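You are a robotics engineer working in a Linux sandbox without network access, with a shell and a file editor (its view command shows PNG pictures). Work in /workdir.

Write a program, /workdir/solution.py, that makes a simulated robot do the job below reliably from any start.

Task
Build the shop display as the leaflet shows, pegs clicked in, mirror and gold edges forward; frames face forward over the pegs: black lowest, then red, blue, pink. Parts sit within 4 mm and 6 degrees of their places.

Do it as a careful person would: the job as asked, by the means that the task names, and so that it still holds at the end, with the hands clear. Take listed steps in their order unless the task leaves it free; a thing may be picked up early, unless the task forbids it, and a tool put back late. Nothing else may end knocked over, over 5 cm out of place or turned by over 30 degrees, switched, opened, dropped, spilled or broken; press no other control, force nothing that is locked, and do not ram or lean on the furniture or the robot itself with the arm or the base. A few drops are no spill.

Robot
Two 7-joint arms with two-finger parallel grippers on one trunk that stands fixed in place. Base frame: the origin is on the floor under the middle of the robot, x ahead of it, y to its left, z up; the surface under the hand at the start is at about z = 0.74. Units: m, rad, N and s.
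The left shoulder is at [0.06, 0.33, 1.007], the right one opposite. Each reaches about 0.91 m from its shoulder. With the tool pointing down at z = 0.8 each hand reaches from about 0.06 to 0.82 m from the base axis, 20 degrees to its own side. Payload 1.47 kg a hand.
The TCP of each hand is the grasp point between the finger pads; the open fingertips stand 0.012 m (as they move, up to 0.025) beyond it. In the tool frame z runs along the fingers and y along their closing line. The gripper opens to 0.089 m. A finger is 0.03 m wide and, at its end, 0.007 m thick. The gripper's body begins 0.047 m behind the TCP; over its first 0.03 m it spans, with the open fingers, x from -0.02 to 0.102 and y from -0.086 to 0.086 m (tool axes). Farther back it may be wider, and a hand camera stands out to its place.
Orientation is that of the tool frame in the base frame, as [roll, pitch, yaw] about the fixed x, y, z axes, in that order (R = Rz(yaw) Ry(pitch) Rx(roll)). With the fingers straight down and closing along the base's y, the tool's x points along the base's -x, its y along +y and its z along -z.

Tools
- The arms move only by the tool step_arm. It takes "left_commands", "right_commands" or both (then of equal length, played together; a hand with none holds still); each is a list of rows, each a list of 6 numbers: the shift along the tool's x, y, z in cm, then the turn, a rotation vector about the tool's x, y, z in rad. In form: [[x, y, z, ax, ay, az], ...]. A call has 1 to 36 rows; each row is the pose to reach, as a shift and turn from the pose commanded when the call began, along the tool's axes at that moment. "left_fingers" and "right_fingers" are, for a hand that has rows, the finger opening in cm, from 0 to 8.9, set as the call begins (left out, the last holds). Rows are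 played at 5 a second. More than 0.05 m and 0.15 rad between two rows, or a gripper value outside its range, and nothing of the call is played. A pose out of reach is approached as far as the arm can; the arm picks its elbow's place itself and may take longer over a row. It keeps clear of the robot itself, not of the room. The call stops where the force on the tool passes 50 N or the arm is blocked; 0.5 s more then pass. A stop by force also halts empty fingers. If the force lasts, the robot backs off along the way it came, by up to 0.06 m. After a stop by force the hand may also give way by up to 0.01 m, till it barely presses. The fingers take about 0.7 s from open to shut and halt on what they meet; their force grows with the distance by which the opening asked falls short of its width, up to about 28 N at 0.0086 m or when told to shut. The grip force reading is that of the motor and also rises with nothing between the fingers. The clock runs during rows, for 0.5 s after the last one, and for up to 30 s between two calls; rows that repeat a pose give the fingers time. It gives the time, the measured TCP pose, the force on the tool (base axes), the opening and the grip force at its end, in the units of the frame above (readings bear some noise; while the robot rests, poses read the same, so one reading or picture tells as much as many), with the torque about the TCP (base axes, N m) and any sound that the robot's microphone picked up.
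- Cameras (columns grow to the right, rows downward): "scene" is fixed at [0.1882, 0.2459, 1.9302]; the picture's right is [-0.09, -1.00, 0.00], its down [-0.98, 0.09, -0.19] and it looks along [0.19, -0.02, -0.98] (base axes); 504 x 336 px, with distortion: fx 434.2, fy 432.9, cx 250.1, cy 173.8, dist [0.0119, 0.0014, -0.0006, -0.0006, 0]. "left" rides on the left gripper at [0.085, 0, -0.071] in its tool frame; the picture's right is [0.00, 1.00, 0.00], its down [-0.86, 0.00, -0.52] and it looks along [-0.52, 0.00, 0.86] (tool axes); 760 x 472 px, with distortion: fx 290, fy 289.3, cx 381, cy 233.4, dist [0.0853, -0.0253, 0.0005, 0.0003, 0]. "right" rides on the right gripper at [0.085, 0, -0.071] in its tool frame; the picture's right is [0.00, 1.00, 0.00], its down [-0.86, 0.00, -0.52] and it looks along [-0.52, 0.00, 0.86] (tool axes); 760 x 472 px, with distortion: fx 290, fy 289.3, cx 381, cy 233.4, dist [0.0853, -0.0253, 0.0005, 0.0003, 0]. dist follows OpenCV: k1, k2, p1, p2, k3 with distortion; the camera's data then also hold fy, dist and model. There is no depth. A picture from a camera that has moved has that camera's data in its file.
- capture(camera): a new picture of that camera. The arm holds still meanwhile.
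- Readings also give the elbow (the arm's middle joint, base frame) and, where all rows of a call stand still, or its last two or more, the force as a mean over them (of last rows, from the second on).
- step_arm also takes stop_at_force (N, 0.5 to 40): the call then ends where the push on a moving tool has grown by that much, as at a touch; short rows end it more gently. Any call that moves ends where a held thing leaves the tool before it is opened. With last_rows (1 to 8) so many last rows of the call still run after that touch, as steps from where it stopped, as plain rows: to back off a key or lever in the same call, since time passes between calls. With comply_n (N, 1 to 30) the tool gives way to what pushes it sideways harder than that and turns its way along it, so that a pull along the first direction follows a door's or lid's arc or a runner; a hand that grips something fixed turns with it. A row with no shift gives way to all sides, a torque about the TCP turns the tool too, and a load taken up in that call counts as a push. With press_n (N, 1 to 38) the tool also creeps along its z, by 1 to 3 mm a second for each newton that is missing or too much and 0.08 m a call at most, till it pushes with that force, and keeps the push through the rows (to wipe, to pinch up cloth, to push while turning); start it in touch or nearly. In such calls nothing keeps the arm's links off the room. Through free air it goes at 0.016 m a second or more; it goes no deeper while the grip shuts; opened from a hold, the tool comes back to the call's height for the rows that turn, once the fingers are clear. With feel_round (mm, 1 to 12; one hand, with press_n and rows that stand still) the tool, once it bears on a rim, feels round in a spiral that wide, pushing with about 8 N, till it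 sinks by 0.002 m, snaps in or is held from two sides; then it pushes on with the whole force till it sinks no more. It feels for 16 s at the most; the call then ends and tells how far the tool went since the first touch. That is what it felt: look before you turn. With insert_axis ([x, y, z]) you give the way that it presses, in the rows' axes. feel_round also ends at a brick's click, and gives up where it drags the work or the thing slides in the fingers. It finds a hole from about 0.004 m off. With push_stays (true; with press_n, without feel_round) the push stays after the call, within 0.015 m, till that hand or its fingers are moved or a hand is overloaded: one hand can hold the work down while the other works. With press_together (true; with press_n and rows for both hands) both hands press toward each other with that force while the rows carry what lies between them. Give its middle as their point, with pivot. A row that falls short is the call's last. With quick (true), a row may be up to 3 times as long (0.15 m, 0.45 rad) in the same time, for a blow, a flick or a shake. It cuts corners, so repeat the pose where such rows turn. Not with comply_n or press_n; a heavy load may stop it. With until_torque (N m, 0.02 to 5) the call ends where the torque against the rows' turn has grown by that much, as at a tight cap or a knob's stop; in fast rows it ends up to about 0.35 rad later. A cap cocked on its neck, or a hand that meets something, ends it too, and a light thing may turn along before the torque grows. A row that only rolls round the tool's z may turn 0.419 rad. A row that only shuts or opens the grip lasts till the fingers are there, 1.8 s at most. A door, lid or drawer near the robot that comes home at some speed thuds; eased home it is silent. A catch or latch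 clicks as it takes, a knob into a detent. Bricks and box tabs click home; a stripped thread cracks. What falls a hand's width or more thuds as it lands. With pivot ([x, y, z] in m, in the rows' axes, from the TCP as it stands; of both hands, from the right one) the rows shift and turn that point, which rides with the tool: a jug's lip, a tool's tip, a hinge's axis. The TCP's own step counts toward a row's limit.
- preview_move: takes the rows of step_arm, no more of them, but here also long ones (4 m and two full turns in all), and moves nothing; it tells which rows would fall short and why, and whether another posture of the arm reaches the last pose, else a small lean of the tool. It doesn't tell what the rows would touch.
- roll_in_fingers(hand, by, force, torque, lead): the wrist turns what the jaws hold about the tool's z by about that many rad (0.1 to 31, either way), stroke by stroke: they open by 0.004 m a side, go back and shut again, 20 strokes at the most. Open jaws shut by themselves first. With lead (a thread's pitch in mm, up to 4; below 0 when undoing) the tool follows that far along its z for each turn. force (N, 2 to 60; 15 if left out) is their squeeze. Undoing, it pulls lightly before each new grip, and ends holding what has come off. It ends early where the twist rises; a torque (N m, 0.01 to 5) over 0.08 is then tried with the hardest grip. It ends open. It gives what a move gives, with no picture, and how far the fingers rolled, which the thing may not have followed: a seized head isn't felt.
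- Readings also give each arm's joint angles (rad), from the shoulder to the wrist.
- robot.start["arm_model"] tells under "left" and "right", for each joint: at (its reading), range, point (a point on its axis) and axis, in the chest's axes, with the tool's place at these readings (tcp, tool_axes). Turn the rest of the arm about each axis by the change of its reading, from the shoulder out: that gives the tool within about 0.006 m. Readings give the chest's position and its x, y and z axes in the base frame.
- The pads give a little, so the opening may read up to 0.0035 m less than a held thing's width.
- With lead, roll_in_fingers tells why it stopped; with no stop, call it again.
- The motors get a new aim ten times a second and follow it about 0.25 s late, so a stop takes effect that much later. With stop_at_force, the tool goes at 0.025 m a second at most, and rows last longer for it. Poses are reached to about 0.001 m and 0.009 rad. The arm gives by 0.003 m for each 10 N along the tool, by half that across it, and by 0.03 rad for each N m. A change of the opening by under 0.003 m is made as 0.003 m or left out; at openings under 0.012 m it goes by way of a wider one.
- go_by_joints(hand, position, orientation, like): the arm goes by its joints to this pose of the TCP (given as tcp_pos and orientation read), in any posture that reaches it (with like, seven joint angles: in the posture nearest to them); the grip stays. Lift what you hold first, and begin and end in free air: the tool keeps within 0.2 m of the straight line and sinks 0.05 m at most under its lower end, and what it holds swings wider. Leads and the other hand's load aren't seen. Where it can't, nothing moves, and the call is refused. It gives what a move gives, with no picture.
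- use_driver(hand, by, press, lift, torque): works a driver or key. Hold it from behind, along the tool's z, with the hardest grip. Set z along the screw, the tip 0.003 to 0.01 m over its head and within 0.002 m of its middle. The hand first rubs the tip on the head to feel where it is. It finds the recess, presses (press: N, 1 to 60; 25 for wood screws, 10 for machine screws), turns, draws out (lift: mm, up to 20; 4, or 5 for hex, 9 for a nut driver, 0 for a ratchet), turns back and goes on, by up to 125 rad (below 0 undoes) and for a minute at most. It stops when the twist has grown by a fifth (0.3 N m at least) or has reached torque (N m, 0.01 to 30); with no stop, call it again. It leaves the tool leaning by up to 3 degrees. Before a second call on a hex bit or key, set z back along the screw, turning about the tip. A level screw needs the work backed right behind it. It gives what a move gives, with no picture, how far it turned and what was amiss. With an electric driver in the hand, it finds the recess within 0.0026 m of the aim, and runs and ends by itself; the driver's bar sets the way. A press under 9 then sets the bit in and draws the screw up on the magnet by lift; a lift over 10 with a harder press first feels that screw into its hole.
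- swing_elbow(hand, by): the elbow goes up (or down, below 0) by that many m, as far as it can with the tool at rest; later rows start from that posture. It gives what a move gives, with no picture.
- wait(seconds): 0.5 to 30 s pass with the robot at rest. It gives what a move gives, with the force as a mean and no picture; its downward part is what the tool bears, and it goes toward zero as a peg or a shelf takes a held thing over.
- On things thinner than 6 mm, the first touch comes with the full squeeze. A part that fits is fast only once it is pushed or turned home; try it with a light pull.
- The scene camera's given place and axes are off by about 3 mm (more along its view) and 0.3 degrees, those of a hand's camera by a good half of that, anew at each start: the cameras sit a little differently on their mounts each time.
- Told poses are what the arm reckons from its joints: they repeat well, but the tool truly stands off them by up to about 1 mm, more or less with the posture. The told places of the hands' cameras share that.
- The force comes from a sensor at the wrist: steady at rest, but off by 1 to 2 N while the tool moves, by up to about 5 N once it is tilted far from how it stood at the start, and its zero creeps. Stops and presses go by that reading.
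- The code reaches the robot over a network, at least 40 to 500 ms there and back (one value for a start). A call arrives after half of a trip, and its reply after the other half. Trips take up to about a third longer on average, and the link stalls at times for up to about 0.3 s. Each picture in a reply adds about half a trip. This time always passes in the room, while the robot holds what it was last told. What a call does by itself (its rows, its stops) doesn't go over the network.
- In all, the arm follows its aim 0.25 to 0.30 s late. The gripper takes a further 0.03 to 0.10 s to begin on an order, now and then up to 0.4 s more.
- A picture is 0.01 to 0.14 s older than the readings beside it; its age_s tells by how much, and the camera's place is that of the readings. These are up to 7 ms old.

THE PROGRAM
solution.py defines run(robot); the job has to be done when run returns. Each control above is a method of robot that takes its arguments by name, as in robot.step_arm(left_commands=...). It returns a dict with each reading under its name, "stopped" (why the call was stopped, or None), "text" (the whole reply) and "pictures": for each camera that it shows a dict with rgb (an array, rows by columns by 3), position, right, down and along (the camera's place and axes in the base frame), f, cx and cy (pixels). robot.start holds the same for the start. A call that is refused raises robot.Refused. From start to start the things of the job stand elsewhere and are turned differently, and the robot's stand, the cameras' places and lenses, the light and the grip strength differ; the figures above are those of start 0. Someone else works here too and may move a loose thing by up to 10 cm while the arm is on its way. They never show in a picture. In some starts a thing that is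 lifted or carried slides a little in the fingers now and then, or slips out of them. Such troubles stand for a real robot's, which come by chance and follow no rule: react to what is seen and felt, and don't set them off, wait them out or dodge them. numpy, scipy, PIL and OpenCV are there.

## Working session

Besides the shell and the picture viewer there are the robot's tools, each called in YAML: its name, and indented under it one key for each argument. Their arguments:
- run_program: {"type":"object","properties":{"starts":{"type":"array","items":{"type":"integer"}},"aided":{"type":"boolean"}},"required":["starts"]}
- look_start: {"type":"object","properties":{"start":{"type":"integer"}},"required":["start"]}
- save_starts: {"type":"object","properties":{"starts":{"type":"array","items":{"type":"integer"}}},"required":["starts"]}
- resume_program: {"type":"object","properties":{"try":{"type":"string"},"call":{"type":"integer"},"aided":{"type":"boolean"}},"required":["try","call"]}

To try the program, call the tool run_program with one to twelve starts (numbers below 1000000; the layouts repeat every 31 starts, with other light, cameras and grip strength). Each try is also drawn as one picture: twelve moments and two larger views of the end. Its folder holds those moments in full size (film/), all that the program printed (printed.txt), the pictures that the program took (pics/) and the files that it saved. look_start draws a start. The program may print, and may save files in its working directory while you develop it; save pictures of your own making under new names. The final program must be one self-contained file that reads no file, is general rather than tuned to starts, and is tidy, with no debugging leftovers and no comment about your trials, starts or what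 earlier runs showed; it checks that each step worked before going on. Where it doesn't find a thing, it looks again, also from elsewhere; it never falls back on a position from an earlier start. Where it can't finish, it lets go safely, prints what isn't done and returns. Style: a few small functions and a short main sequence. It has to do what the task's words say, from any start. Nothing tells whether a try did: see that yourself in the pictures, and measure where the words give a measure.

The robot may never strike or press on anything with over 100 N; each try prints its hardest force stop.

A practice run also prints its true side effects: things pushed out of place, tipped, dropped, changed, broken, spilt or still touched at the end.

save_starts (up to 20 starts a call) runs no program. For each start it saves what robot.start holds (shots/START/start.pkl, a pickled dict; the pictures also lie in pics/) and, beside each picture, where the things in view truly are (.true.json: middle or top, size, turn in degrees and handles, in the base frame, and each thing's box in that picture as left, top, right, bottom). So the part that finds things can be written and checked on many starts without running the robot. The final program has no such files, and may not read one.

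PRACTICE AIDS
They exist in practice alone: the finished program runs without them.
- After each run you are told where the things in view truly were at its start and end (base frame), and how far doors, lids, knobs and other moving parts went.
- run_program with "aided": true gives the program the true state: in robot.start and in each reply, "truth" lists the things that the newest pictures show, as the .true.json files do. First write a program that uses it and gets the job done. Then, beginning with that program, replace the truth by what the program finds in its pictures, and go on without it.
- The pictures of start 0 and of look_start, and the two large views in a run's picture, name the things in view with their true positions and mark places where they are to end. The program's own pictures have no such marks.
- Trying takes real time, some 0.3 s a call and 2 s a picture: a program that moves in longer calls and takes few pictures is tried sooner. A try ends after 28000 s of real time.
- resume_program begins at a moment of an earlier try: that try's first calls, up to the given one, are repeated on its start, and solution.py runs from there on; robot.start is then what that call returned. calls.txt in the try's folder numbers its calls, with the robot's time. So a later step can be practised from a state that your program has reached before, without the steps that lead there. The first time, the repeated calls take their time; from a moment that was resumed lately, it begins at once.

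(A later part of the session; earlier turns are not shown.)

```bash
cd /workdir; cat src/c_arms.py src/d_parts.py
```

```text
# ---------------------------------------------------------------- the arms

CURVE = np.array([[math.comb(5, k) * t ** k * (1 - t) ** (5 - k) for k in range(6)] for t in np.linspace(0, 1, 49)])


class Trouble(Exception):
    """A step has not worked."""


class NoWay(Trouble):
    """A hand can't get to a pose."""


class Chain:
    """The joints of one arm: where they put the tool, and which angles reach a pose."""
    EASY = np.array([1.1, -0.3, -0.7, 2.0, 0, 1.3, 0])
    PULL = np.array([0, 0.15, 0.08, 0, 0.05, 0, 0])

    def __init__(self, model, chest):
        self.zero = np.array(model['at'])
        self.points, self.axes = place(chest, np.array(model['point'])), unit(model['axis'] @ chest[:3, :3].T)
        self.tool = chest @ pose(model['tcp'], turn_of(np.transpose(model['tool_axes'])))
        self.low, self.high = np.transpose(model['range']) + [[0.15], [-0.15]]
        self.low[3], self.low[6], self.high[6] = 0.5, self.low[6] + 0.07, self.high[6] - 0.07
        self.twists = np.zeros((7, 1, 4, 4))
        self.twists[:, 0, :3] = np.dstack([np.cross(np.eye(3), self.axes[:, None]), np.cross(self.points, self.axes)])

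    def forward(self, joints):
        """The tool's pose, and a point and the axis of each joint."""
        angles = (joints - self.zero).T[..., None, None]
        turns = np.eye(4) + np.sin(angles) * self.twists + (1 - np.cos(angles)) * (self.twists @ self.twists)
        frames = np.stack(list(itertools.accumulate(turns, np.matmul)), 1)
        points, axes = (np.einsum('njab,jb->nja', frames[..., :3, :3], v) for v in (self.points, self.axes))
        return frames[:, -1] @ self.tool, points + frames[..., :3, 3], axes

    def solve(self, tools, near=None):
        """Angles with the elbow up, and whether they reach each pose with room left in all joints."""
        joints = np.broadcast_to(self.EASY if near is None else near, (len(tools), 7)).copy()
        for stage in range(24):
            now, points, axes = self.forward(joints)
            errors = np.c_[(tools - now)[:, :3, 3], 0.3 * (tools - now)[:, :3, 2]]
            slopes = np.dstack([np.cross(axes, now[:, None, :3, 3] - points), 0.3 * np.cross(axes, now[:, None, :3, 2])])
            drift = self.PULL * (self.EASY - joints) * (near is None and stage < 16)
            left = errors[..., None] - slopes.swapaxes(1, 2) @ drift[..., None]
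            steps = (slopes @ np.linalg.solve(slopes.swapaxes(1, 2) @ slopes + 4e-4 * np.eye(6), left))[..., 0] + drift
            steps /= np.maximum(1, np.abs(steps).max(1, keepdims=True) / 0.5)
            joints = np.clip(joints + steps, self.low, self.high)
        roll = np.arctan2((np.cross(now[:, :3, 0], tools[:, :3, 0]) * axes[:, 6]).sum(1), (now * tools)[:, :3, 0].sum(1))
        joints[:, 6] = (joints[:, 6] + roll + math.pi) % (2 * math.pi) - math.pi
        return joints, (length(errors) < 1.5 * MM) & (np.abs(joints[:, 6]) < self.high[6])

    def track(self, joints, tools):
        """The angles that the robot gets to along a path, as it turns its joints by the least amounts."""
        trail = []
        for tool in tools:
            for _ in range(3):
                (now,), (points,), (axes,) = self.forward(joints[None])
                slopes = np.c_[np.cross(axes, now[:3, 3] - points), axes]
                error = np.r_[(tool - now)[:3, 3], turn_of(tool @ inverse(now))]
                joints = joints + slopes @ np.linalg.solve(slopes.T @ slopes + 1e-5 * np.eye(6), error)
            trail.append(joints)
        return np.array(trail)

    def overrun(self, trail, tools):
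        """How much the joints fail these poses, and come nearer to the ends of their ranges than is safe or than at first."""
        beyond, missed = np.maximum(self.low - trail, trail - self.high) - 0.05, offset(self.forward(trail)[0], tools)[0] - MM
        return np.maximum(0, beyond - np.maximum(0, beyond[0] + 0.02)).max() + np.maximum(0, missed).sum()

    def links(self, joints, first=1):
        """Cubes along the arm from the elbow to the gripper, or from the upper arm on."""
        tools, points, _ = self.forward(joints)
        forearm = np.linspace(points[:, 3], points[:, 4], 5)
        centres = np.stack([points[:, [1, 3]].mean(1), *forearm, place(tools, -0.25 * Z), place(tools, -0.19 * Z)], 1)
        cubes = np.tile(joined(box('white', half, half, half) for half in (60, 65, 60, 55, 50, 52, 45, 40)), (len(joints), 1))
        cubes['pose'][..., :3, 3] = centres
        return cubes[:, first:]


def strain(joints, bend=0.5):
    """A cost for a nearly stretched arm, and for a wrist that is less bent than this or near the end of its turn."""
    return np.maximum(0, np.c_[1 - joints[:, 3], bend - joints[:, 5], np.abs(joints[:, 6]) - 2.5]) @ (4, 3 * bend, 3)


def straight(start, end, step):
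    turn = turn_of(inverse(start) @ end)
    count = math.ceil(max(length((end - start)[:3, 3]) / step, length(turn) / min(0.12, 4 * step), 1))
    shares = np.linspace(0, 1, count + 1)[1:, None]
    return pose(shares * (end - start)[:3, 3]) @ start @ pose(turn=shares * turn)


def offset(a, b, point=np.zeros(3)):
    """How far a point of a body lies apart in two poses, and the angle between them."""
    return length(place(a, point) - place(b, point)), length(turn_of(inverse(a) @ b))


class Arm:
    """One arm with its gripper and camera. Rows count from the commanded pose, which is kept as its aim."""
    GIVE = np.array([0.2, 0.2, 0.45]) * MM  # For each newton along the tool's axes.

    def __init__(self, robot, side):
        self.robot, self.side, self.sign = robot, side, 1 if side == 'left' else -1
        start, picture = robot.start, robot.start['pictures'][side]
        self.chain = Chain(start['arm_model'][side], pose_of(*start['chest axes'], start['chest position']))
        self.read(start)
        self.aim, self.idle, self.gain, self.held, self.grip, self.clicks = self.pose, self.load, 1, None, None, 0
        self.mount = inverse(self.pose) @ pose_of(*(picture[key] for key in ('right', 'down', 'along', 'position')))

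    def read(self, reply):
        at, angles, joints, self.width, force, moment = (reply[f'{self.side}_{name}'] for name in (
            'tcp_pos', 'orientation', 'joint angles', 'gripper_width', 'force', 'moment'))
        self.pose = pose(at, Rotation.from_euler('xyz', angles).as_rotvec())
        self.joints, self.load = np.array(joints), np.array([force, moment])

    def rest(self):
        """Where the hand waits: out of the way or, with a load, high over the bench. Its wrist turns no more than need be."""
        tool = pointing_down(0.45, 0.36 * self.sign, 1.2) if self.held else pointing_down(0.3, 0.62 * self.sign, 1.12)
        return self.chain.forward(np.c_[self.chain.solve(tool[None])[0][:, :6], np.clip(self.joints[6], -2.4, 2.4)])[0][0]

    def parked(self):
        return offset(self.aim, self.rest())[0] < 0.02

    def hand(self):
        """The gripper and what it holds, in the tool frame."""
        load = [moved(self.held.kind.shape.boxes, self.grip)] if self.held else []
        return joined([gripper(self.width), *load])

    def bodies(self, joints):
        return np.hstack([moved(self.hand(), self.chain.forward(joints)[0]), self.chain.links(joints)])

    def boxes(self):
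        return joined([moved(self.hand(), self.pose), self.chain.links(self.joints[None], 0)[0]])

    def astray(self):
        """How far the arm has worked itself from the posture that its moves are planned with; too far from 1 on."""
        elbows = self.chain.forward(np.r_[self.chain.solve(self.aim[None])[0], [self.joints]])[1][:, 3]
        return max(length(elbows[0] - elbows[1]) / 0.13, np.abs(self.joints[[0, 2]]).max() - 1.2)

    def straighten(self, obstacles):
        """Goes back to the planned posture with the hand where it is, if there is room for that."""
        (joints,), (reached,) = self.chain.solve(self.aim[None])
        if reached and clearance(self.bodies(np.linspace(self.joints, joints, 12)), obstacles, 0.07).min() > 0.06:
            angles = Rotation.from_matrix(self.aim[:3, :3]).as_euler('xyz').tolist()
            with contextlib.suppress(self.robot.Refused):
                self.heed(self.robot.go_by_joints(hand=self.side, position=self.aim[:3, 3].tolist(), orientation=angles, like=joints.tolist()))
                self.settle()

    def play(self, poses, opening=None, **options):
        """Goes through the poses, and tells whether it was stopped short."""
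        if opening is not None:
            options[f'{self.side}_fingers'] = 100 * np.clip(opening, 0, 0.089)
        for rows in np.array_split(poses, math.ceil(len(poses) / 36)):
            steps = inverse(self.aim) @ rows
            options[f'{self.side}_commands'] = np.c_[100 * steps[:, :3, 3], turn_of(steps)].tolist()
            try:
                reply = self.robot.step_arm(**options)
            except self.robot.Refused as refusal:
                raise NoWay(f'the {self.side} arm refused: {refusal}') from None
            self.read(reply)
            stopped, nearest = reply['stopped'] or 'out of reach' in reply['text'], rows[offset(rows, self.pose)[0].argmin()]
            on_line = pose((self.pose - nearest)[:3, 3]) @ nearest
            self.aim = on_line if "row's line" in reply['text'] else self.pose if stopped else rows[-1]
            self.heed(reply)
            if stopped:
                return True
        return False

    def heed(self, reply):
        """Counts clicks and keeps up with the held thing. Raises Trouble if that has slipped out."""
        self.clicks += 'snap' in reply['text']
        self.read(self.robot.wait(seconds=1) if 'left the tool' in reply['text'] else reply)
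        if self.held:
            thing, thing.pose = self.held, self.pose @ self.grip
            if self.width < 1.5 * MM:
                self.held, thing.fallen, thing.lost, thing.pose = None, True, True, lowered(thing)
                self.set_fingers(0.03)
                raise Trouble(f'the {thing.kind.name} slipped out of the fingers')

    def settle(self):
        """In free air: takes the load as idle, and the measured pose as the aim where the two have come apart."""
        apart, angle = offset(self.pose, self.aim)
        self.idle = self.load
        self.aim = self.pose if angle > 0.012 else pose((self.pose - self.aim)[:3, 3] * (apart > 2 * MM)) @ self.aim

    def through(self, goals, step):
        return np.concatenate([straight(a, b, step) for a, b in zip([self.aim, *goals], goals)])

    def shift(self, by, step=0.015):
        self.play(self.through([pose(by) @ self.aim], step))

    def creep(self, goals, step, force):
        """Goes slowly from goal to goal, counting from the measured pose, and tells whether it has met that force."""
        return self.play(self.through(goals @ inverse(self.pose) @ self.aim, step), stop_at_force=force)

    def follow(self, path, opening):
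        """Goes along a route and tells whether it got to the end. If it didn't, it goes back a little the way it came."""
        path = np.r_[self.through(path[:1], 0.04), path[1:]]
        trail, stopped = np.r_[[self.aim], path], self.play(path, opening)
        if stopped:
            done = sum(offset(trail, self.pose) * np.array([[1], [0.3]])).argmin()
            self.play(self.through(trail[max(done - 1, 0)::-1][:4], 0.045))
        self.settle()
        return not stopped

    def set_fingers(self, opening):
        self.play(np.array([self.aim] * 2), opening)

    def bear(self, force, rounds):
        """Presses down with a force, and with none sideways, until that is reached, something clicks or gives way."""
        clicks, axes, start = self.clicks, self.aim[:3, :3], self.pose
        for _ in range(rounds):
            excess = (self.load - self.idle)[0] - force * Z
            if length(excess) > 1.5 + 0.1 * force and self.clicks == clicks and offset(self.pose, start)[0] < 4 * MM:
                self.shift(axes @ (self.GIVE * (excess @ axes)), 0.003)

    def feel_round(self, force):
        """Presses down and feels round for the opening."""
        if not self.play(np.array([self.aim] * 5), press_n=force, feel_round=3, insert_axis=(-self.aim[2, :3]).tolist()):
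            self.bear(2, 2)
            self.aim = self.pose

    def route(self, goal, obstacles):
        """Poses along a curve to the goal that keeps clear of the obstacles and within the joints' ranges, or None.

        Ever higher arches are tried first. Then the best of them is bent at random, with less and less room demanded.
        """
        last, reached = self.chain.solve(goal[None])
        ends, ends_at = np.r_[[self.joints], last], np.array([self.aim, goal])
        guides, near, room = ends_at[[0, 0, 1, 1]], ends[[0, 0, 1, 1]], clearance(self.bodies(ends), obstacles)[:, None] - 2 * MM

        def lack(joints, ease):
            path = self.chain.forward(joints)[0]
            away = np.array([sum(offset(path, end) * np.array([[1], [0.1]])) for end in ends_at])
            wanted = np.minimum(0.02 * ease, (room + 0.15 * ease * away).min(0))
            wayward = np.r_[min(0.2, *ends_at[:, 0, 3] - 0.02) - path[:, 0, 3], path[:, 2, 3] - max(1.33, *ends_at[:, 2, 3] + 0.02)]
            return np.maximum(0, np.r_[wanted - clearance(self.bodies(joints), obstacles), wayward]).sum(), away.min(0)

        heights = guides[:, 2, 3] - guides[:, 2, 3].min()
        arches = [np.outer(np.maximum(0, rise - heights), Z) for rise in (0, 0.03, 0.06, 0.1, 0.15, 0.2, 0.27)]
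        least, best, checks = math.inf, None, 0
        for ease in np.linspace(1, 0.3, 150) if reached[0] else ():
            shifts = arches.pop(0) if arches else best + RANDOM.normal(size=(4, 3)) * 0.05 * (RANDOM.random((4, 1)) < 0.6)
            bends = np.c_[self.chain.solve(pose(np.clip(shifts, -0.2, 0.3)) @ guides, near)[0][:, :6], near[:, 6]]
            joints = CURVE @ np.r_[ends[:1], np.clip(bends, near - 1.2, near + 1.2), ends[1:]]
            short, away = lack(joints, ease)
            if not short and checks < 25:
                path, checks = np.r_[self.paced(joints, away), goal[None]], checks + 1
                real = self.chain.track(self.joints, path)
                short = lack(real, 0.6 * ease)[0] + self.chain.overrun(real, path)
                if not short:
                    return path
            if short / ease < least:
                least, best = short / ease, shifts
        return None

    def paced(self, joints, away):
        """Poses along a path, as far apart as rows may be, but closer near its ends."""
        path = self.chain.forward(joints)[0]
        rows = (offset(path[:-1], path[1:]) / np.array([[0.044], [0.13]])).max(0)
        rows = np.r_[0, np.cumsum(rows * (1 + 1.5 * np.exp(-away[1:] / 0.03)))]
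        marks = np.linspace(0, rows[-1], math.ceil(rows[-1]) + 2)[1:]
        return self.chain.forward(np.transpose([np.interp(marks, rows, angles) for angles in joints.T]))[0]

    def picture(self):
        return self.robot.capture(camera=self.side)['pictures'][self.side]

    def view(self, picture, tool, in_the_way=()):
        return View(picture, tool @ self.mount, joined([moved(gripper(self.width)[:-1], tool), *in_the_way]), self.gain)

    def calibrate(self, pictures):
        """Takes the camera's brightness from the green top and its true mount from the open fingers."""
        red, green, blue = np.concatenate([picture['rgb'][::4, ::4].reshape(-1, 3) for picture in pictures]).T.astype(float)
        self.gain = (160 / np.percentile(green[(green > 1.35 * red) & (green > 1.05 * blue) & (green > 50)], 75)) ** 0.8
        self.mount = calibrated(self.mount, [View(picture, self.mount, joined([]), self.gain) for picture in pictures], self.width)


def raised(where, height):
    return pose(height * Z) @ where


def lowered(thing):
    """The pose of a thing if it went straight down to the bench."""
    return raised(thing.pose, TABLE - corners(thing.boxes())[..., 2].min())


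def pointing_down(x, y, z, outward=0):
    return pose((x, y, z), -outward * Y) @ pose(turn=math.pi * X)


# ---------------------------------------------------------------- how each part is held and where it goes

GRASP = np.dtype([('tool', float, (4, 4)), ('entry', float, (4, 4)), ('at', float, 3), ('width', float), ('opening', float),
                  ('cost', float), ('taking', BOX, 15), ('leaving', BOX, 15)])
RELEASE = 7 * MM


def swept_hand(width, opening):
    """The room that the gripper needs to go from one opening to the other."""
    hand = joined([gripper(opening), gripper(width)[:2]])
    hand['half'][6:-2] += 2 * MM
    return hand


def pinches(at, across, down, width, depth, cost=0, tilts=(0, 22, -22, 45, -45, 62, -62), lean=(0, 0, 0), spare=12):
    """Grasps about a point of a part (mm, degrees): the pads close across it and reach so deep beyond it.

    Each tilt turns the tool about its closing line. With a lean, the fingers come round the part askew, and
    the part turns to them as they close.
    """
    at, width, depth, opening = np.multiply(at, MM), width * MM, depth * MM, min(width + spare, 88) * MM
    grasps = []
    for tilt, side in itertools.product(np.radians(tilts), (1, -1)):
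        sin, cos, back = abs(math.sin(tilt)) + 1e-9, math.cos(tilt), np.cross(across, down) * (1 if tilt >= 0 else -1)
        along, edge = cos * down - sin * back, cos * back + sin * down
        corner = at + depth * down + back * (min(depth * cos / sin, 0.03 * cos) - min(depth * sin / cos, 0.03 * sin)) / 2
        tool = pose_of(np.cross(side * across, along), side * across, along, corner - 0.015 * edge - tip_of(width) * along)
        entry = turn_about(at, np.radians(lean)) @ tool
        grasps.append((tool, entry, at, width, opening, cost + tilt ** 2 + length(np.radians(lean)) * 5,
                       moved(swept_hand(width, opening), entry), moved(swept_hand(width, width + RELEASE), tool)))
    return np.array(grasps, GRASP)


def panel_grasps():
    faces = [pinches(at, X, -Z, 5, depth, cost) for at, depth, cost in (
        ((0, 20, 78), 22, 0), ((0, 20, 80), 12, 0.5), ((0, 64, 100), 20, 1), ((0, -14, 54), 14, 1.5))]
    edges = [pinches(at, across, way * X, width, 1.3, cost, (0, 25, -25, 45, -45)) for way in (1, -1)
             for at, across, width, cost in (((0, -36, 33.5), Z, 67, 1), ((0, 100, 140), Y, 22, 4), ((0, -86, 19.5), Z, 39, 5))]
    return faces + edges


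def shelf_grasps():
    deep = [pinches((x, 0, 2.5), Y, way * Z, 48, 9, abs(x) / 50, spare=14) for way in (1, -1) for x in (0, 28, -28, 68, -68)]
    flat = [pinches((x, 0, 2.5), Y, way * Z, 48, 1.3, 2 + abs(x) / 50, (0, 25, -25, 45, -45)) for way in (1, -1) for x in (0, 45, -45)]
    leaning = [pinches((0, 0, 2.5), Y, way * Z, 48, 6, 0.5, (0, 22, -22), (lean, 0, 0), 16) for way in (1, -1) for lean in (10, -10)]
    faces = [pinches((x, -14 * way, 2.5), Z, way * Y, 5, 10, 3, (0, 45, -45)) for way in (1, -1) for x in (0, 55, -55)]
    return deep + flat + leaning + faces


def peg_grasps():
    sides = (X, Y, unit(X + Y), unit(X - Y))
    upright = [pinches((0, 0, 15), across, -Z, 13, depth, cost, (0,)) for across in sides for depth, cost in ((7.5, 0), (5.5, 1))]
    by_stem = [pinches((0, 0, -6.4), X, -Y, 13, 5.2, 0, (0,)), *(pinches((0, 0, 5), across, Z, 13, 3.6, 1, (0,)) for across in sides)]
    lying = [pinches((0, 0, 11), across, -Y, width, 5.2, cost, (0, 25, -25, 45, -45, 60, -60), (0, lean, 0), 16)
             for across, width, cost in ((X, 13, 0), (Z, 21, 1)) for lean in (0, 22, -22)]
    return upright + by_stem + lying


def mirror_grasps():
    faces = [pinches((x, 0, 88), Y, -Z, 4, 14, abs(x) / 60) for x in (0, 40, -40)]
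    ends = [pinches((72 * way, 0, 70), Y, -way * X, 4, 12, 2, (0, 22, -22, 40, -40)) for way in (1, -1)]
    return faces + ends + [pinches((0, 0, 116.5), X, way * Y, 60, 0.8, 2, (0,)) for way in (1, -1)]


def sign_grasps(long, thick, high):
    faces = [pinches((x * long, 0, high - below), Y, -Z, thick, depth, abs(x) + cost)
             for x in (0, 0.3, -0.3) for below, depth, cost in ((10, high - 24, 0), (4, 3, 1.5))]
    leaning = [pinches((x * long, 0, high - 12), Y, -Z, thick, 8, abs(x), (0, 30, -30), (lean, 0, 0), 14 + 0.35 * abs(lean))
               for x in (0, 0.3, -0.3) for lean in (25, -25, 45, -45) if thick > 10]
    edges = [pinches((x * long, 0, high / 2), Z, way * Y, high, thick / 2 - 1.2, 1 + abs(x), (0, 25, -25, 45, -45))
             for x in (0, 0.3, -0.3) for way in (1, -1)]
    return faces + leaning + edges + [pinches((0.3 * way * long, 0, 8), Y, Z, thick, 6, 2, (0, 45, -45)) for way in (1, -1)]


def frame_grasps():
    top = [pinches((x, y, 30), Y, -Z, width, depth, cost, spare=10)
           for x, y, width, depth, cost in ((32, 5.5, 19, 16, 0.3), (0, 7, 24, 8, 1), (-36, 9.5, 28, 14, 1))]
    end = [pinches((x, 4, 24), Y, -Z, width, 10, cost, tilts, spare=11)
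           for x, width, cost, tilts in ((54, 15.5, -1, (-35, -50, -65)), (64, 13.5, -0.5, (-62, -68, -75)))]
    leaning = [pinches((x, y, 28), Y, -Z, width, 8, 1, (0, 30, -30), (lean, 0, 0), 12 + 0.35 * abs(lean))
               for x, y, width in ((36, 5, 18), (-36, 9.5, 28)) for lean in (25, -25, 45, -45)]
    flat = [pinches((x, y, 23.3), Z, way * Y, 45.7, depth, 2, (0, 25, -25), (lean, 0, 0))
            for x in (34.4, -34.4) for way, y, depth, lean in ((-1, -3, 0.6, 0), (1, -2.5, 5, 0), (1, -2.5, 4, 20))]
    foot = [pinches((x, -2, 5), Y, Z, 5, 6, 2, (0, 25, -25), (lean, 0, 0), 16) for x in (28, -28) for lean in (0, -25)]
    return top + end + leaning + flat + foot


@dataclass(eq=False)
class Kind:
    """A sort of thing: its shape, how it can lie, how it is held, and how it goes into its seat."""
    name: str
    shape: Shape
    lies: tuple = ((0, 0, 0),)  # The turns (degrees) in which it rests on the bench; it is put aside in the first.
    twins: tuple = ((0, 0, 0),)  # The turns that leave it as it is.
    grasps: list = ()
    depth: float = 0  # How far it sinks into or over what takes it (mm).
    sidestep: float = 0  # How far in front of its seat it comes down (mm).
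    drop: float = 0  # How far above its seat it is let go, for want of room for the fingers (mm).
    blank: tuple = ()  # Spans along x and z of a patch of its face that has print only when it is upside down (mm).
    push: float = 12  # The force to feel it home with; none for what is only set down.
    wobble: float = 0.008  # How much it may stand askew between the pads.

    def __post_init__(self):
        turns = pose(turn=np.radians(self.lies))
        self.resting = pose(np.outer(TABLE - place(turns, self.shape.corners)[..., 2].min(1), Z)) @ turns
        self.twins = np.array([turn_about(self.shape.centre, turn) for turn in np.radians(self.twins)])
        self.face = np.eye(3)[np.ptp(self.shape.corners, axis=0).argmin()]
        self.hull = box('grey', *np.c_[self.shape.corners.min(0), self.shape.corners.max(0)] / MM)
        grasps = np.concatenate([np.zeros(0, GRASP), *self.grasps])
        self.grasps = grasps[clearance(grasps['taking'][:, :-2], self.shape.boxes) > 2 * MM] if len(grasps) else grasps

    def nearest_rest(self, where):
        return np.argmax(self.resting[:, 2, :3] @ where[2, :3])


FLAT, TWO_SIDED = ((90, 0, 0), (-90, 0, 0)), ((0, 0, 0), (0, 0, 180))
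FRAME_LIES = [(turn, 0, 0) for turn in (0, 90, -75, -110, -147)]
KINDS = {kind.name: kind for kind in (
    Kind('plinth', PLINTH),
    Kind('side panel', PANEL, ((0, 90, 0), (0, -90, 0)), grasps=panel_grasps(), depth=12),
    Kind('shelf', SHELF, grasps=shelf_grasps(), depth=5, sidestep=4),
    Kind('peg', PEG, (FLAT[0], (180, 0, 0)), [(0, 0, turn) for turn in range(0, 360, 30)], peg_grasps(), depth=5, push=5),
    Kind('mirror', MIRROR, FLAT, grasps=mirror_grasps(), depth=34),
    Kind('header', HEADER, ((0, 0, 0), *FLAT), TWO_SIDED, sign_grasps(150, 12, 40), depth=12, blank=((-31, -25), (13, 27)), push=8),
    Kind('name plate', PLATE, FLAT, TWO_SIDED, sign_grasps(100, 4, 34), depth=6, drop=4, blank=((-38, 38), (12, 16)), push=8),
    *(Kind(f'{paint} frame', shape, FRAME_LIES, grasps=frame_grasps(), depth=16, push=0, wobble=0.08)
      for paint, shape in FRAMES.items()))}


@dataclass(eq=False)
class Thing:
    kind: Kind
    pose: np.ndarray
    lost: bool = False
    fallen: bool = False
    missing: bool = False

    def __post_init__(self):
        self.origin, self.shunned = self.pose, np.zeros((2, len(self.kind.grasps)))

    def boxes(self):
        return moved(self.kind.shape.boxes, self.pose)

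    def centre(self):
        return place(self.pose, self.kind.shape.centre)


@dataclass(eq=False)
class Seat:
    """A place in the display, in the plinth's frame, with the seats that bear it and the thing that is in it."""
    kind: Kind
    at: np.ndarray
    on: list
    thing: Thing = None
    clicked: bool = True

    def __post_init__(self):
        self.shunned = np.zeros((2, len(self.kind.grasps)))


def leaflet_seats():
    """The plinth's seat and then all others in the order of the leaflet."""
    def seat(name, at, *on):
        return Seat(KINDS[name], pose(np.multiply(at, MM)), list(on))

    plinth = seat('plinth', (0, 0, 0))
    panels = [seat('side panel', (x, 9, 8), plinth) for x in (78, -78)]
    shelves = [seat('shelf', (0, 50 * k - 77, 42 + 28 * k), *panels) for k in range(4)]
    pegs = [seat('peg', (0, 50 * k - 88, 42 + 28 * k), shelves[k]) for k in range(4)]
    mirror = seat('mirror', (0, 109, 124), *panels)
    signs = [seat('header', (0, 109, 224), mirror), seat('name plate', (0, -116, 10), plinth)]
    frames = [seat(f'{paint} frame', (0, 50 * k - 86.3, 47 + 28 * k), shelves[k], pegs[k]) for k, paint in enumerate(FRAMES)]
    return [plinth, *panels, *shelves, *pegs, mirror, *signs, *frames]
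```

```bash
cd /workdir; cat src/e_bench.py
```

```text
# ---------------------------------------------------------------- keeping track of the bench

TOP = box('table', (-300, 1500), 1500, (0, TABLE / MM))
BASES = moved(cylinder('white', 112, (0, 1100)), pose([(0.06, 0.33, 0), (0.06, -0.33, 0)])).ravel()
SEEN = 0.3  # The share of its edges from which a thing counts as seen.
STOCK = (  # Things that are looked for together, each with its place in the group (mm).
    [(KINDS['plinth'], (0, 0, 0))],
    [(Kind('mirror rack', MIRROR_RACK), (0, 0, 0)), (KINDS['mirror'], (0, 0, 4)), (KINDS['name plate'], (0, -72, 6))],
    [(Kind('panel rack', PANEL_RACK), (0, 0, 0)), *((KINDS['side panel'], (x, 0, 4)) for x in (-24, 24))],
    [(Kind('rails', RAILS), (0, 0, 0)), *((KINDS['shelf'], (0, 78 * k - 117, 12)) for k in range(4))],
    [(Kind('leaflet', LEAFLET), (0, 0, 0))],
    [(Kind('carton', CARTON), (0, 0, 0))],
    [(Kind('dish', DISH), (0, 0, 0))])
SINGLES = ['header', *(f'{paint} frame' for paint in FRAMES), *['peg'] * 4]
IN_RACK = {'header': pose((0, 0, TABLE + 6 * MM)), 'peg': pose((0, 0, TABLE + 12 * MM))}


@functools.cache
def shape_of(*seats):
    return Shape(*(moved(seat.kind.shape.boxes, seat.at) for seat in seats))


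class Bench:
    """The arms, the things as they were last seen, and the seats of the display."""

    def __init__(self, robot):
        self.arms = [Arm(robot, side) for side in ('left', 'right')]
        self.seats, self.things, self.outline, self.site = leaflet_seats(), [], None, None

    @property
    def plinth(self):
        return self.seats[0].thing

    def other(self, arm):
        return self.arms[arm is self.arms[0]]

    def built(self):
        return [seat for seat in self.seats if seat.thing]

    def parts(self):
        return [thing for thing in self.things if len(thing.kind.grasps)]

    def loose(self, kind=None):
        """The parts that are not in the display yet, of one kind or of all; those in sight and near come first."""
        seated = [seat.thing for seat in self.seats]
        things = [thing for thing in self.parts() if thing not in seated and kind in (None, thing.kind)]
        return sorted(things, key=lambda thing: (thing.lost, thing.pose[0, 3]))

    def boxes(self, *without):
        return joined(thing.boxes() for thing in self.things if thing not in without and not thing.missing)

    def obstacles(self, arm):
        return joined([TOP, BASES, self.boxes(*(each.held for each in self.arms)), self.other(arm).boxes()])

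    def sighted(self, thing):
        """The shape by which a thing is seen, and the boxes of all else. The plinth is seen with what is built on it."""
        if thing is not self.plinth:
            return thing.kind.shape, self.boxes(thing)
        firm = [seat for seat in self.built() if seat.kind.push]
        return shape_of(*firm), self.boxes(*(seat.thing for seat in firm))

    def note(self, thing, where):
        thing.pose, thing.lost, thing.missing = where, False, False
        if thing is self.plinth:
            for seat in self.built():
                seat.thing.pose = where @ seat.at

    def enter(self, seat, thing):
        seat.thing, thing.pose, thing.lost = thing, self.plinth.pose @ seat.at, False

    def look(self, arm):
        other = self.other(arm)
        return arm.view(arm.picture(), arm.pose, [moved(gripper(other.width), other.pose)])

    def move(self, arm, goal, opening=None):
        """Takes a hand to a pose in free air. Its fingers narrow on the way, but widen only there."""
        change, path = 0 if opening is None else opening - arm.width, arm.route(goal, self.obstacles(arm))
        if path is None or not arm.follow(path, opening if change < -MM else None):
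            raise NoWay(f'the {arm.side} hand found no way')
        if change > MM:
            arm.set_fingers(opening)

    def park(self, arm):
        """Takes an arm out of the way, straight up first if it finds no other way, and puts its posture right."""
        if not arm.parked():
            try:
                self.move(arm, arm.rest())
            except NoWay:
                self.move(arm, raised(arm.aim, max(0.05, 1.05 - arm.aim[2, 3])))
                arm.straighten(self.obstacles(arm))
                self.move(arm, arm.rest())
        if arm.astray() > 0.5:
            arm.straighten(self.obstacles(arm))

    def travel(self, arm, goal, opening=None):
        """Moves a hand with the other one out of its way; if need be, from high above the goal or from its place of rest."""
        if not self.other(arm).held:
            with contextlib.suppress(NoWay):
                self.park(self.other(arm))
        if arm.astray() > 1:
            arm.straighten(self.obstacles(arm))
        with contextlib.suppress(NoWay):
            return self.move(arm, goal, opening)
        with contextlib.suppress(NoWay):
            self.move(arm, raised(goal, max(0.08, 1.08 - goal[2, 3])), opening)
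            arm.straighten(self.obstacles(arm))
            return self.move(arm, goal, opening)
        self.park(arm)
        self.move(arm, goal, opening)


def overview(bench):
    """Views of the whole bench from high above it, by each empty hand; later ones are taken from other places."""
    views, first = [], bench.outline is None
    for arm, inner, outer in zip(bench.arms[::-1], (-0.03, 0.25), (-0.28, 0.55)):
        shots = []
        for x, y, outward in () if arm.held else ((0.42, outer, 0.4), (0.66, outer, 0.65), (0.66, inner, 0.65), (0.42, inner, 0.4)):
            aside = 0 if first else RANDOM.uniform(-0.12, 0.12)
            with contextlib.suppress(NoWay):
                bench.travel(arm, pointing_down(x, y + aside, 1.1, outward), 0.089)
                shots.append((arm.picture(), arm.pose))
        if first:
            arm.calibrate([picture for picture, _ in shots])
        views += [arm.view(*shot) for shot in shots]
    return views


def levelled(shape, where, rest, level=TABLE):
    """The pose nearest to this one in which a shape rests in this way on a top at this height."""
    up, drop = where[:3, :3] @ rest[2, :3], level - TABLE + (place(rest, shape.centre) - place(where, shape.centre))[2]
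    return nudged(where, shape.centre, np.r_[drop * Z, unit(np.cross(up, Z)) * math.acos(min(1, up[2]))])


def untwisted(shape, where):
    """The pose itself or, for a round thing, the pose with its y axis turned up or to the left."""
    aim = (Z if abs(where[2, 2]) < 0.9 else Y) @ where[:3, :3]
    return where @ pose(turn=math.atan2(aim[0], aim[1]) * -Z) if shape is PEG else where


def settled(bench, thing, where):
    """The pose in which a thing lies exactly on the top below it, if it nearly does."""
    kind, where, centre = thing.kind, untwisted(thing.kind.shape, where), place(where, thing.kind.shape.centre)
    level = centre[2] - cast(centre, -Z[None], joined([TOP, bench.boxes(thing, *bench.loose())]))[0][0]
    flat = levelled(kind.shape, where, kind.resting[kind.nearest_rest(where)], max(level, TABLE))
    rise = (place(flat, kind.shape.centre) - centre)[2]
    return flat if offset(flat, where)[1] < 0.15 + 4.5 * MM / kind.shape.size and -10 * MM < rise < 5 * MM else where


def survey(bench, views):
    """Finds all things; those that don't show are marked as lost, to be looked for again."""
    bench.outline = bench_outline(views)

    def search(shape, resting, area):
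        play = Play(shape.size / 20, 0.2, MM, 0.004)
        found = find(shape, views, bench.boxes(), resting[None], play, lambda points: within(area, points) > -0.01)
        return replace(found, pose=levelled(shape, found.pose, resting))

    groups = {}
    for enough in (0.6, 0.5, SEEN, -1):
        for group in (group for group in STOCK if group[0][0].name not in groups):
            places = [pose(np.multiply(at, MM)) for _, at in group]
            shape = Shape(*(moved(kind.shape.boxes, at) for (kind, _), at in zip(group, places)))
            found = search(shape, pose(TABLE * Z), bench.outline)
            if found.share * min(1, found.matched / 40) > enough:
                things = [Thing(kind, found.pose @ at, enough < 0) for (kind, _), at in zip(group, places)]
                groups[group[0][0].name], bench.things = things[0], bench.things + things
    bench.seats[0].thing, rack = groups['plinth'], groups['mirror rack']
    for name in SINGLES:
        thing, area = Thing(KINDS[name], None), cv2.convexHull(corners(rack.boxes())[0, :, :2].astype('f4'))[:, 0]
        found = search(thing.kind.shape, thing.kind.resting[0], bench.outline)
        if name in IN_RACK and (found.share < SEEN or within(area, found.pose[:3, 3]) > 0):
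            racked = search(thing.kind.shape, IN_RACK[name], area)
            found = racked if racked.share > 0.7 * found.share else found
        thing.pose, thing.lost = settled(bench, thing, found.pose), found.share < SEEN
        bench.things.append(thing)


def level_play(shape):
    return Play(3 * MM, 6 * MM / shape.size, 0.25 * MM, 0.3 * MM / shape.size)


def track(bench, thing, views, far=0.006):
    """Measures a thing again near its last place. It is lost if the views should show it there and don't."""
    shape, others = bench.sighted(thing)
    starts = [settled(bench, thing, thing.pose)] if thing is bench.plinth else [thing.pose, turned_round(shape, thing.pose)]
    found = refit(shape, views, others, starts, level_play(shape), Play(far, (0.028 / shape.size) ** 2 + far, 0, 0))
    if found.share > SEEN:
        bench.note(thing, untwisted(shape, found.pose))
    elif found.expected > 10:
        thing.lost = True


def track_held(bench, arm, aside=None):
    """Measures how the held thing sits between the pads, where it may have slid, and gives the views.

    The other hand looks at it from aside as well if that is asked for or, unless it is declined, in doubt.
    """
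    thing, views = arm.held, [bench.look(arm)]
    shape, wobble, others, expected = thing.kind.shape, thing.kind.wobble, bench.boxes(thing), arm.pose @ arm.grip
    slack = min(2.5 * MM, shape.size / 20)
    firm, free, roam = (Play(shift, turn, wobble * 0.04, wobble, arm.pose[:3, 1])
                        for shift, turn in ((0.3 * MM, 0.002), (slack, 0.015), (7 * MM, 0.05)))
    stayed, slid = (fit(shape, views, others, expected, play) for play in (firm, free))
    found = slid if slid.share > stayed.share + 0.04 else stayed
    doubt = shape is not PEG and (found.share < 1.5 * SEEN or offset(found.pose, expected, shape.centre)[0] > 1.3 * slack)
    if aside or aside is None and doubt:
        with contextlib.suppress(Trouble):
            views.append(look_at(bench, place(expected, shape.corners), 0.15 + shape.size / 2, views))
            found = refit(shape, views, others, [expected], replace(free, turn=0.04), roam)
            bench.park(bench.other(arm))
    if found.share > SEEN:
        thing.pose, arm.grip = found.pose, inverse(arm.pose) @ found.pose
    return views


def look_at(bench, points, distance, earlier):
    """A view of these points from a side that shows them and that the earlier views were not taken from."""
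    centre, count, choices = points.mean(0), 300, []
    points = RANDOM.permutation(points)[:24]
    sizes, axes = np.linalg.svd(points - centre)[1:]
    faces = unit(1 / (sizes + MM))[:, None] * axes
    leans = np.clip(RANDOM.normal(size=(count, 3)) * (0.4, 0.4, 0), -0.75, 0.75)
    turns = pose(turn=leans) @ pose(turn=np.outer(RANDOM.uniform(0, 2 * math.pi, count), Z)) @ pointing_down(0, 0, 0)
    sights = np.outer(distance + 0.14 * RANDOM.random(count) ** 3, unit(Z - 0.15 * Y))
    for arm in (arm for arm in bench.arms if not arm.held):
        other = bench.other(arm)
        obstacles = joined([TOP, BASES, bench.boxes(), *[other.boxes()] * bool(other.held)])
        tools = pose(centre - place(turns @ arm.mount, sights[:, None])[:, 0]) @ turns
        (joints, reached), eyes = arm.chain.solve(tools), place(tools, arm.mount[:3, 3])
        reached &= (clearance(arm.bodies(joints), obstacles) > 0.029) & (tools[:, 0, 3] > 0.24)
        for tool, angles, eye, cost in zip(tools[reached], joints[reached], eyes[reached], strain(joints[reached])):
            way, far = unit(eye - centre), length(eye - centre)
            hidden = cast(eye, points - eye, obstacles)[0] < 1 - 0.025 / far
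            hidden = np.mean(hidden | (cast(eye, points - eye, moved(gripper(other.width), other.pose))[0] < bool(other.held)))
            alike = sum(max(0, 0.9 - length(way - unit(view.camera[:3, 3] - centre))) for view in earlier)
            cost += 0.4 * (np.abs(angles - arm.joints).max() + 3 * arm.parked()) + 3 * far / distance
            choices.append((cost + 6 * hidden + 5 * alike + 2 * abs(way[2] - 0.8) - 4 * length(faces @ way), arm, tool))
    for _, arm, tool in sorted(choices, key=lambda choice: choice[0])[:4]:
        with contextlib.suppress(NoWay):
            bench.travel(arm, tool)
            return bench.look(arm)
    raise Trouble('no place to look from')


def look_round(bench, points, distance, count=2):
    views = []
    for _ in range(count):
        views.append(look_at(bench, points, distance, views))
    return views


def bearers(boxes):
    """The bench and those of these boxes that are wide enough for something to lie on."""
    return joined([TOP, boxes[np.where(np.abs(boxes['pose'][:, 2, :3]) < 0.5, boxes['half'], 1).min(1) > 5 * MM]])


def tumbled(kind, tops):
    """Ways in which a dropped thing may lie on these boxes: flat, or askew against something."""
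    count = 600
    askew = RANDOM.random((count, 1)) < 0.4
    poses = pose(turn=RANDOM.normal(size=(count, 3)) * 0.5 * askew) @ RANDOM.choice(np.r_[kind.resting, [np.eye(4)]], count)
    levels = np.where(RANDOM.random(count) < 0.5, TABLE, RANDOM.choice(corners(tops)[..., 2].max(1), count))
    return pose(np.outer(levels - place(poses, kind.shape.corners)[..., 2].min(1), Z)) @ poses


def right_way_up(kind, where, views):
    """The pose of a sign or that pose upside down, whichever has less print on the sign's blank patch."""
    across, up = np.meshgrid(*(np.linspace(*span, 24) * MM for span in kind.blank))
    patch = np.dstack([across, np.full_like(up, kind.shape.corners[:, 1].min()), up])

    def ink(sign, view):
        facing = min(sign @ kind.twins, key=lambda twin: twin[:3, 1] @ (view.camera - twin)[:3, 3])
        return sample(view.rgb.min(2), view.project(place(facing, patch))[0]).std()

    return min(where, where @ turn_about(kind.shape.centre, math.pi * Y), key=lambda sign: sum(ink(sign, view) for view in views))


def measure(bench, thing, guess, views):
    """The fit of a part that may lie anyhow. It is taken to lie flat on something unless the views speak against that."""
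    kind, shape, others = thing.kind, thing.kind.shape, bench.boxes(thing)
    play, roam = Play(4 * MM, 8 * MM / shape.size, 6 * MM, 6 * MM / shape.size), Play(6 * MM, (0.028 / shape.size) ** 2, 3 * MM, 0.1)
    found = refit(shape, views, others, [guess, turned_round(shape, guess)], play, roam)
    where, tops = untwisted(shape, found.pose), bearers(others)
    found.pose = raised(where, max(0, TABLE - place(where, shape.corners)[:, 2].min()))
    for level in corners(tops[clearance(tops[:, None], moved(kind.hull, where)) < 0.008])[..., 2].max(1):
        flat = levelled(shape, where, kind.resting[kind.nearest_rest(where)], level)
        if np.less(offset(flat, where, shape.centre), (0.009, 0.1 + 0.01 / shape.size)).all():
            flat = fit(shape, views, others, flat, level_play(shape))
            found = replace(flat, pose=untwisted(shape, flat.pose)) if flat.worth > 0.8 * found.worth else found
    return replace(found, pose=right_way_up(kind, found.pose, views)) if kind.blank else found


def search_round(bench, thing, views, radius, wrong):
    """The best fit of a lost thing so near its last place, as it stood or else tumbled, but not at the wrong places."""
    (shape, others), last = bench.sighted(thing), thing.centre()
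    tops = bearers(others)
    tops = tops[clearance(tops[:, None], moved(box('grey', 0, 0, 1000), pose(last)), radius) < radius]

    def inside(points):
        gaps = clearance(moved(box('grey', 0, 0, 0), pose(points)), tops, shape.size / 2)
        apart = length(points[:, None] - np.reshape(wrong, (-1, 3))).min(1, initial=1)
        near = (length((points - last)[:, :2]) < radius) & (within(bench.outline, points) > -0.02)
        return near & (apart > 0.02) & (gaps > -2 * MM) & (gaps < shape.size / 2.01)

    level, free = Play(shape.size / 20, 0.2, MM, 0.004), Play(shape.size / 20, 0.2, 0.005, 0.3)
    fits = [fit(shape, views, others, thing.pose, level), find(shape, views, others, thing.pose[None], level, inside)]
    fits += [find(shape, views, others, tumbled(thing.kind, tops), free, inside) for _ in range(8 * (thing is not bench.plinth))]
    return max(fits, key=lambda found: found.worth * inside(place(found.pose[None], shape.centre))[0])


def seek(bench, thing):
    """Looks for a lost thing round its last place, then all over the bench, and makes sure of it from nearby."""
    (shape, others), wrong = bench.sighted(thing), []
    for radius in (0.16, 2, 0.3, 2):
        ground = np.r_[thing.centre()[:2], TABLE + 0.02] + SIGNS * (0.05, 0.05, 0)
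        views = overview(bench) if radius > 1 else look_round(bench, ground, 0.2 + radius * 0.7)
        for _ in range(2):
            guess = search_round(bench, thing, views, radius, wrong)
            if guess.share < 0.6 * SEEN:
                break
            near = look_round(bench, place(guess.pose, shape.corners), 0.15 + shape.size / 2)
            found = fit(shape, near, others, guess.pose, level_play(shape)) if thing is bench.plinth else measure(bench, thing, guess.pose, near)
            if found.share > 1.2 * SEEN:
                return bench.note(thing, found.pose)
            wrong.append(place(guess.pose, shape.centre))
    thing.missing = True
    raise Trouble(f'the {thing.kind.name} is nowhere to be seen')
```

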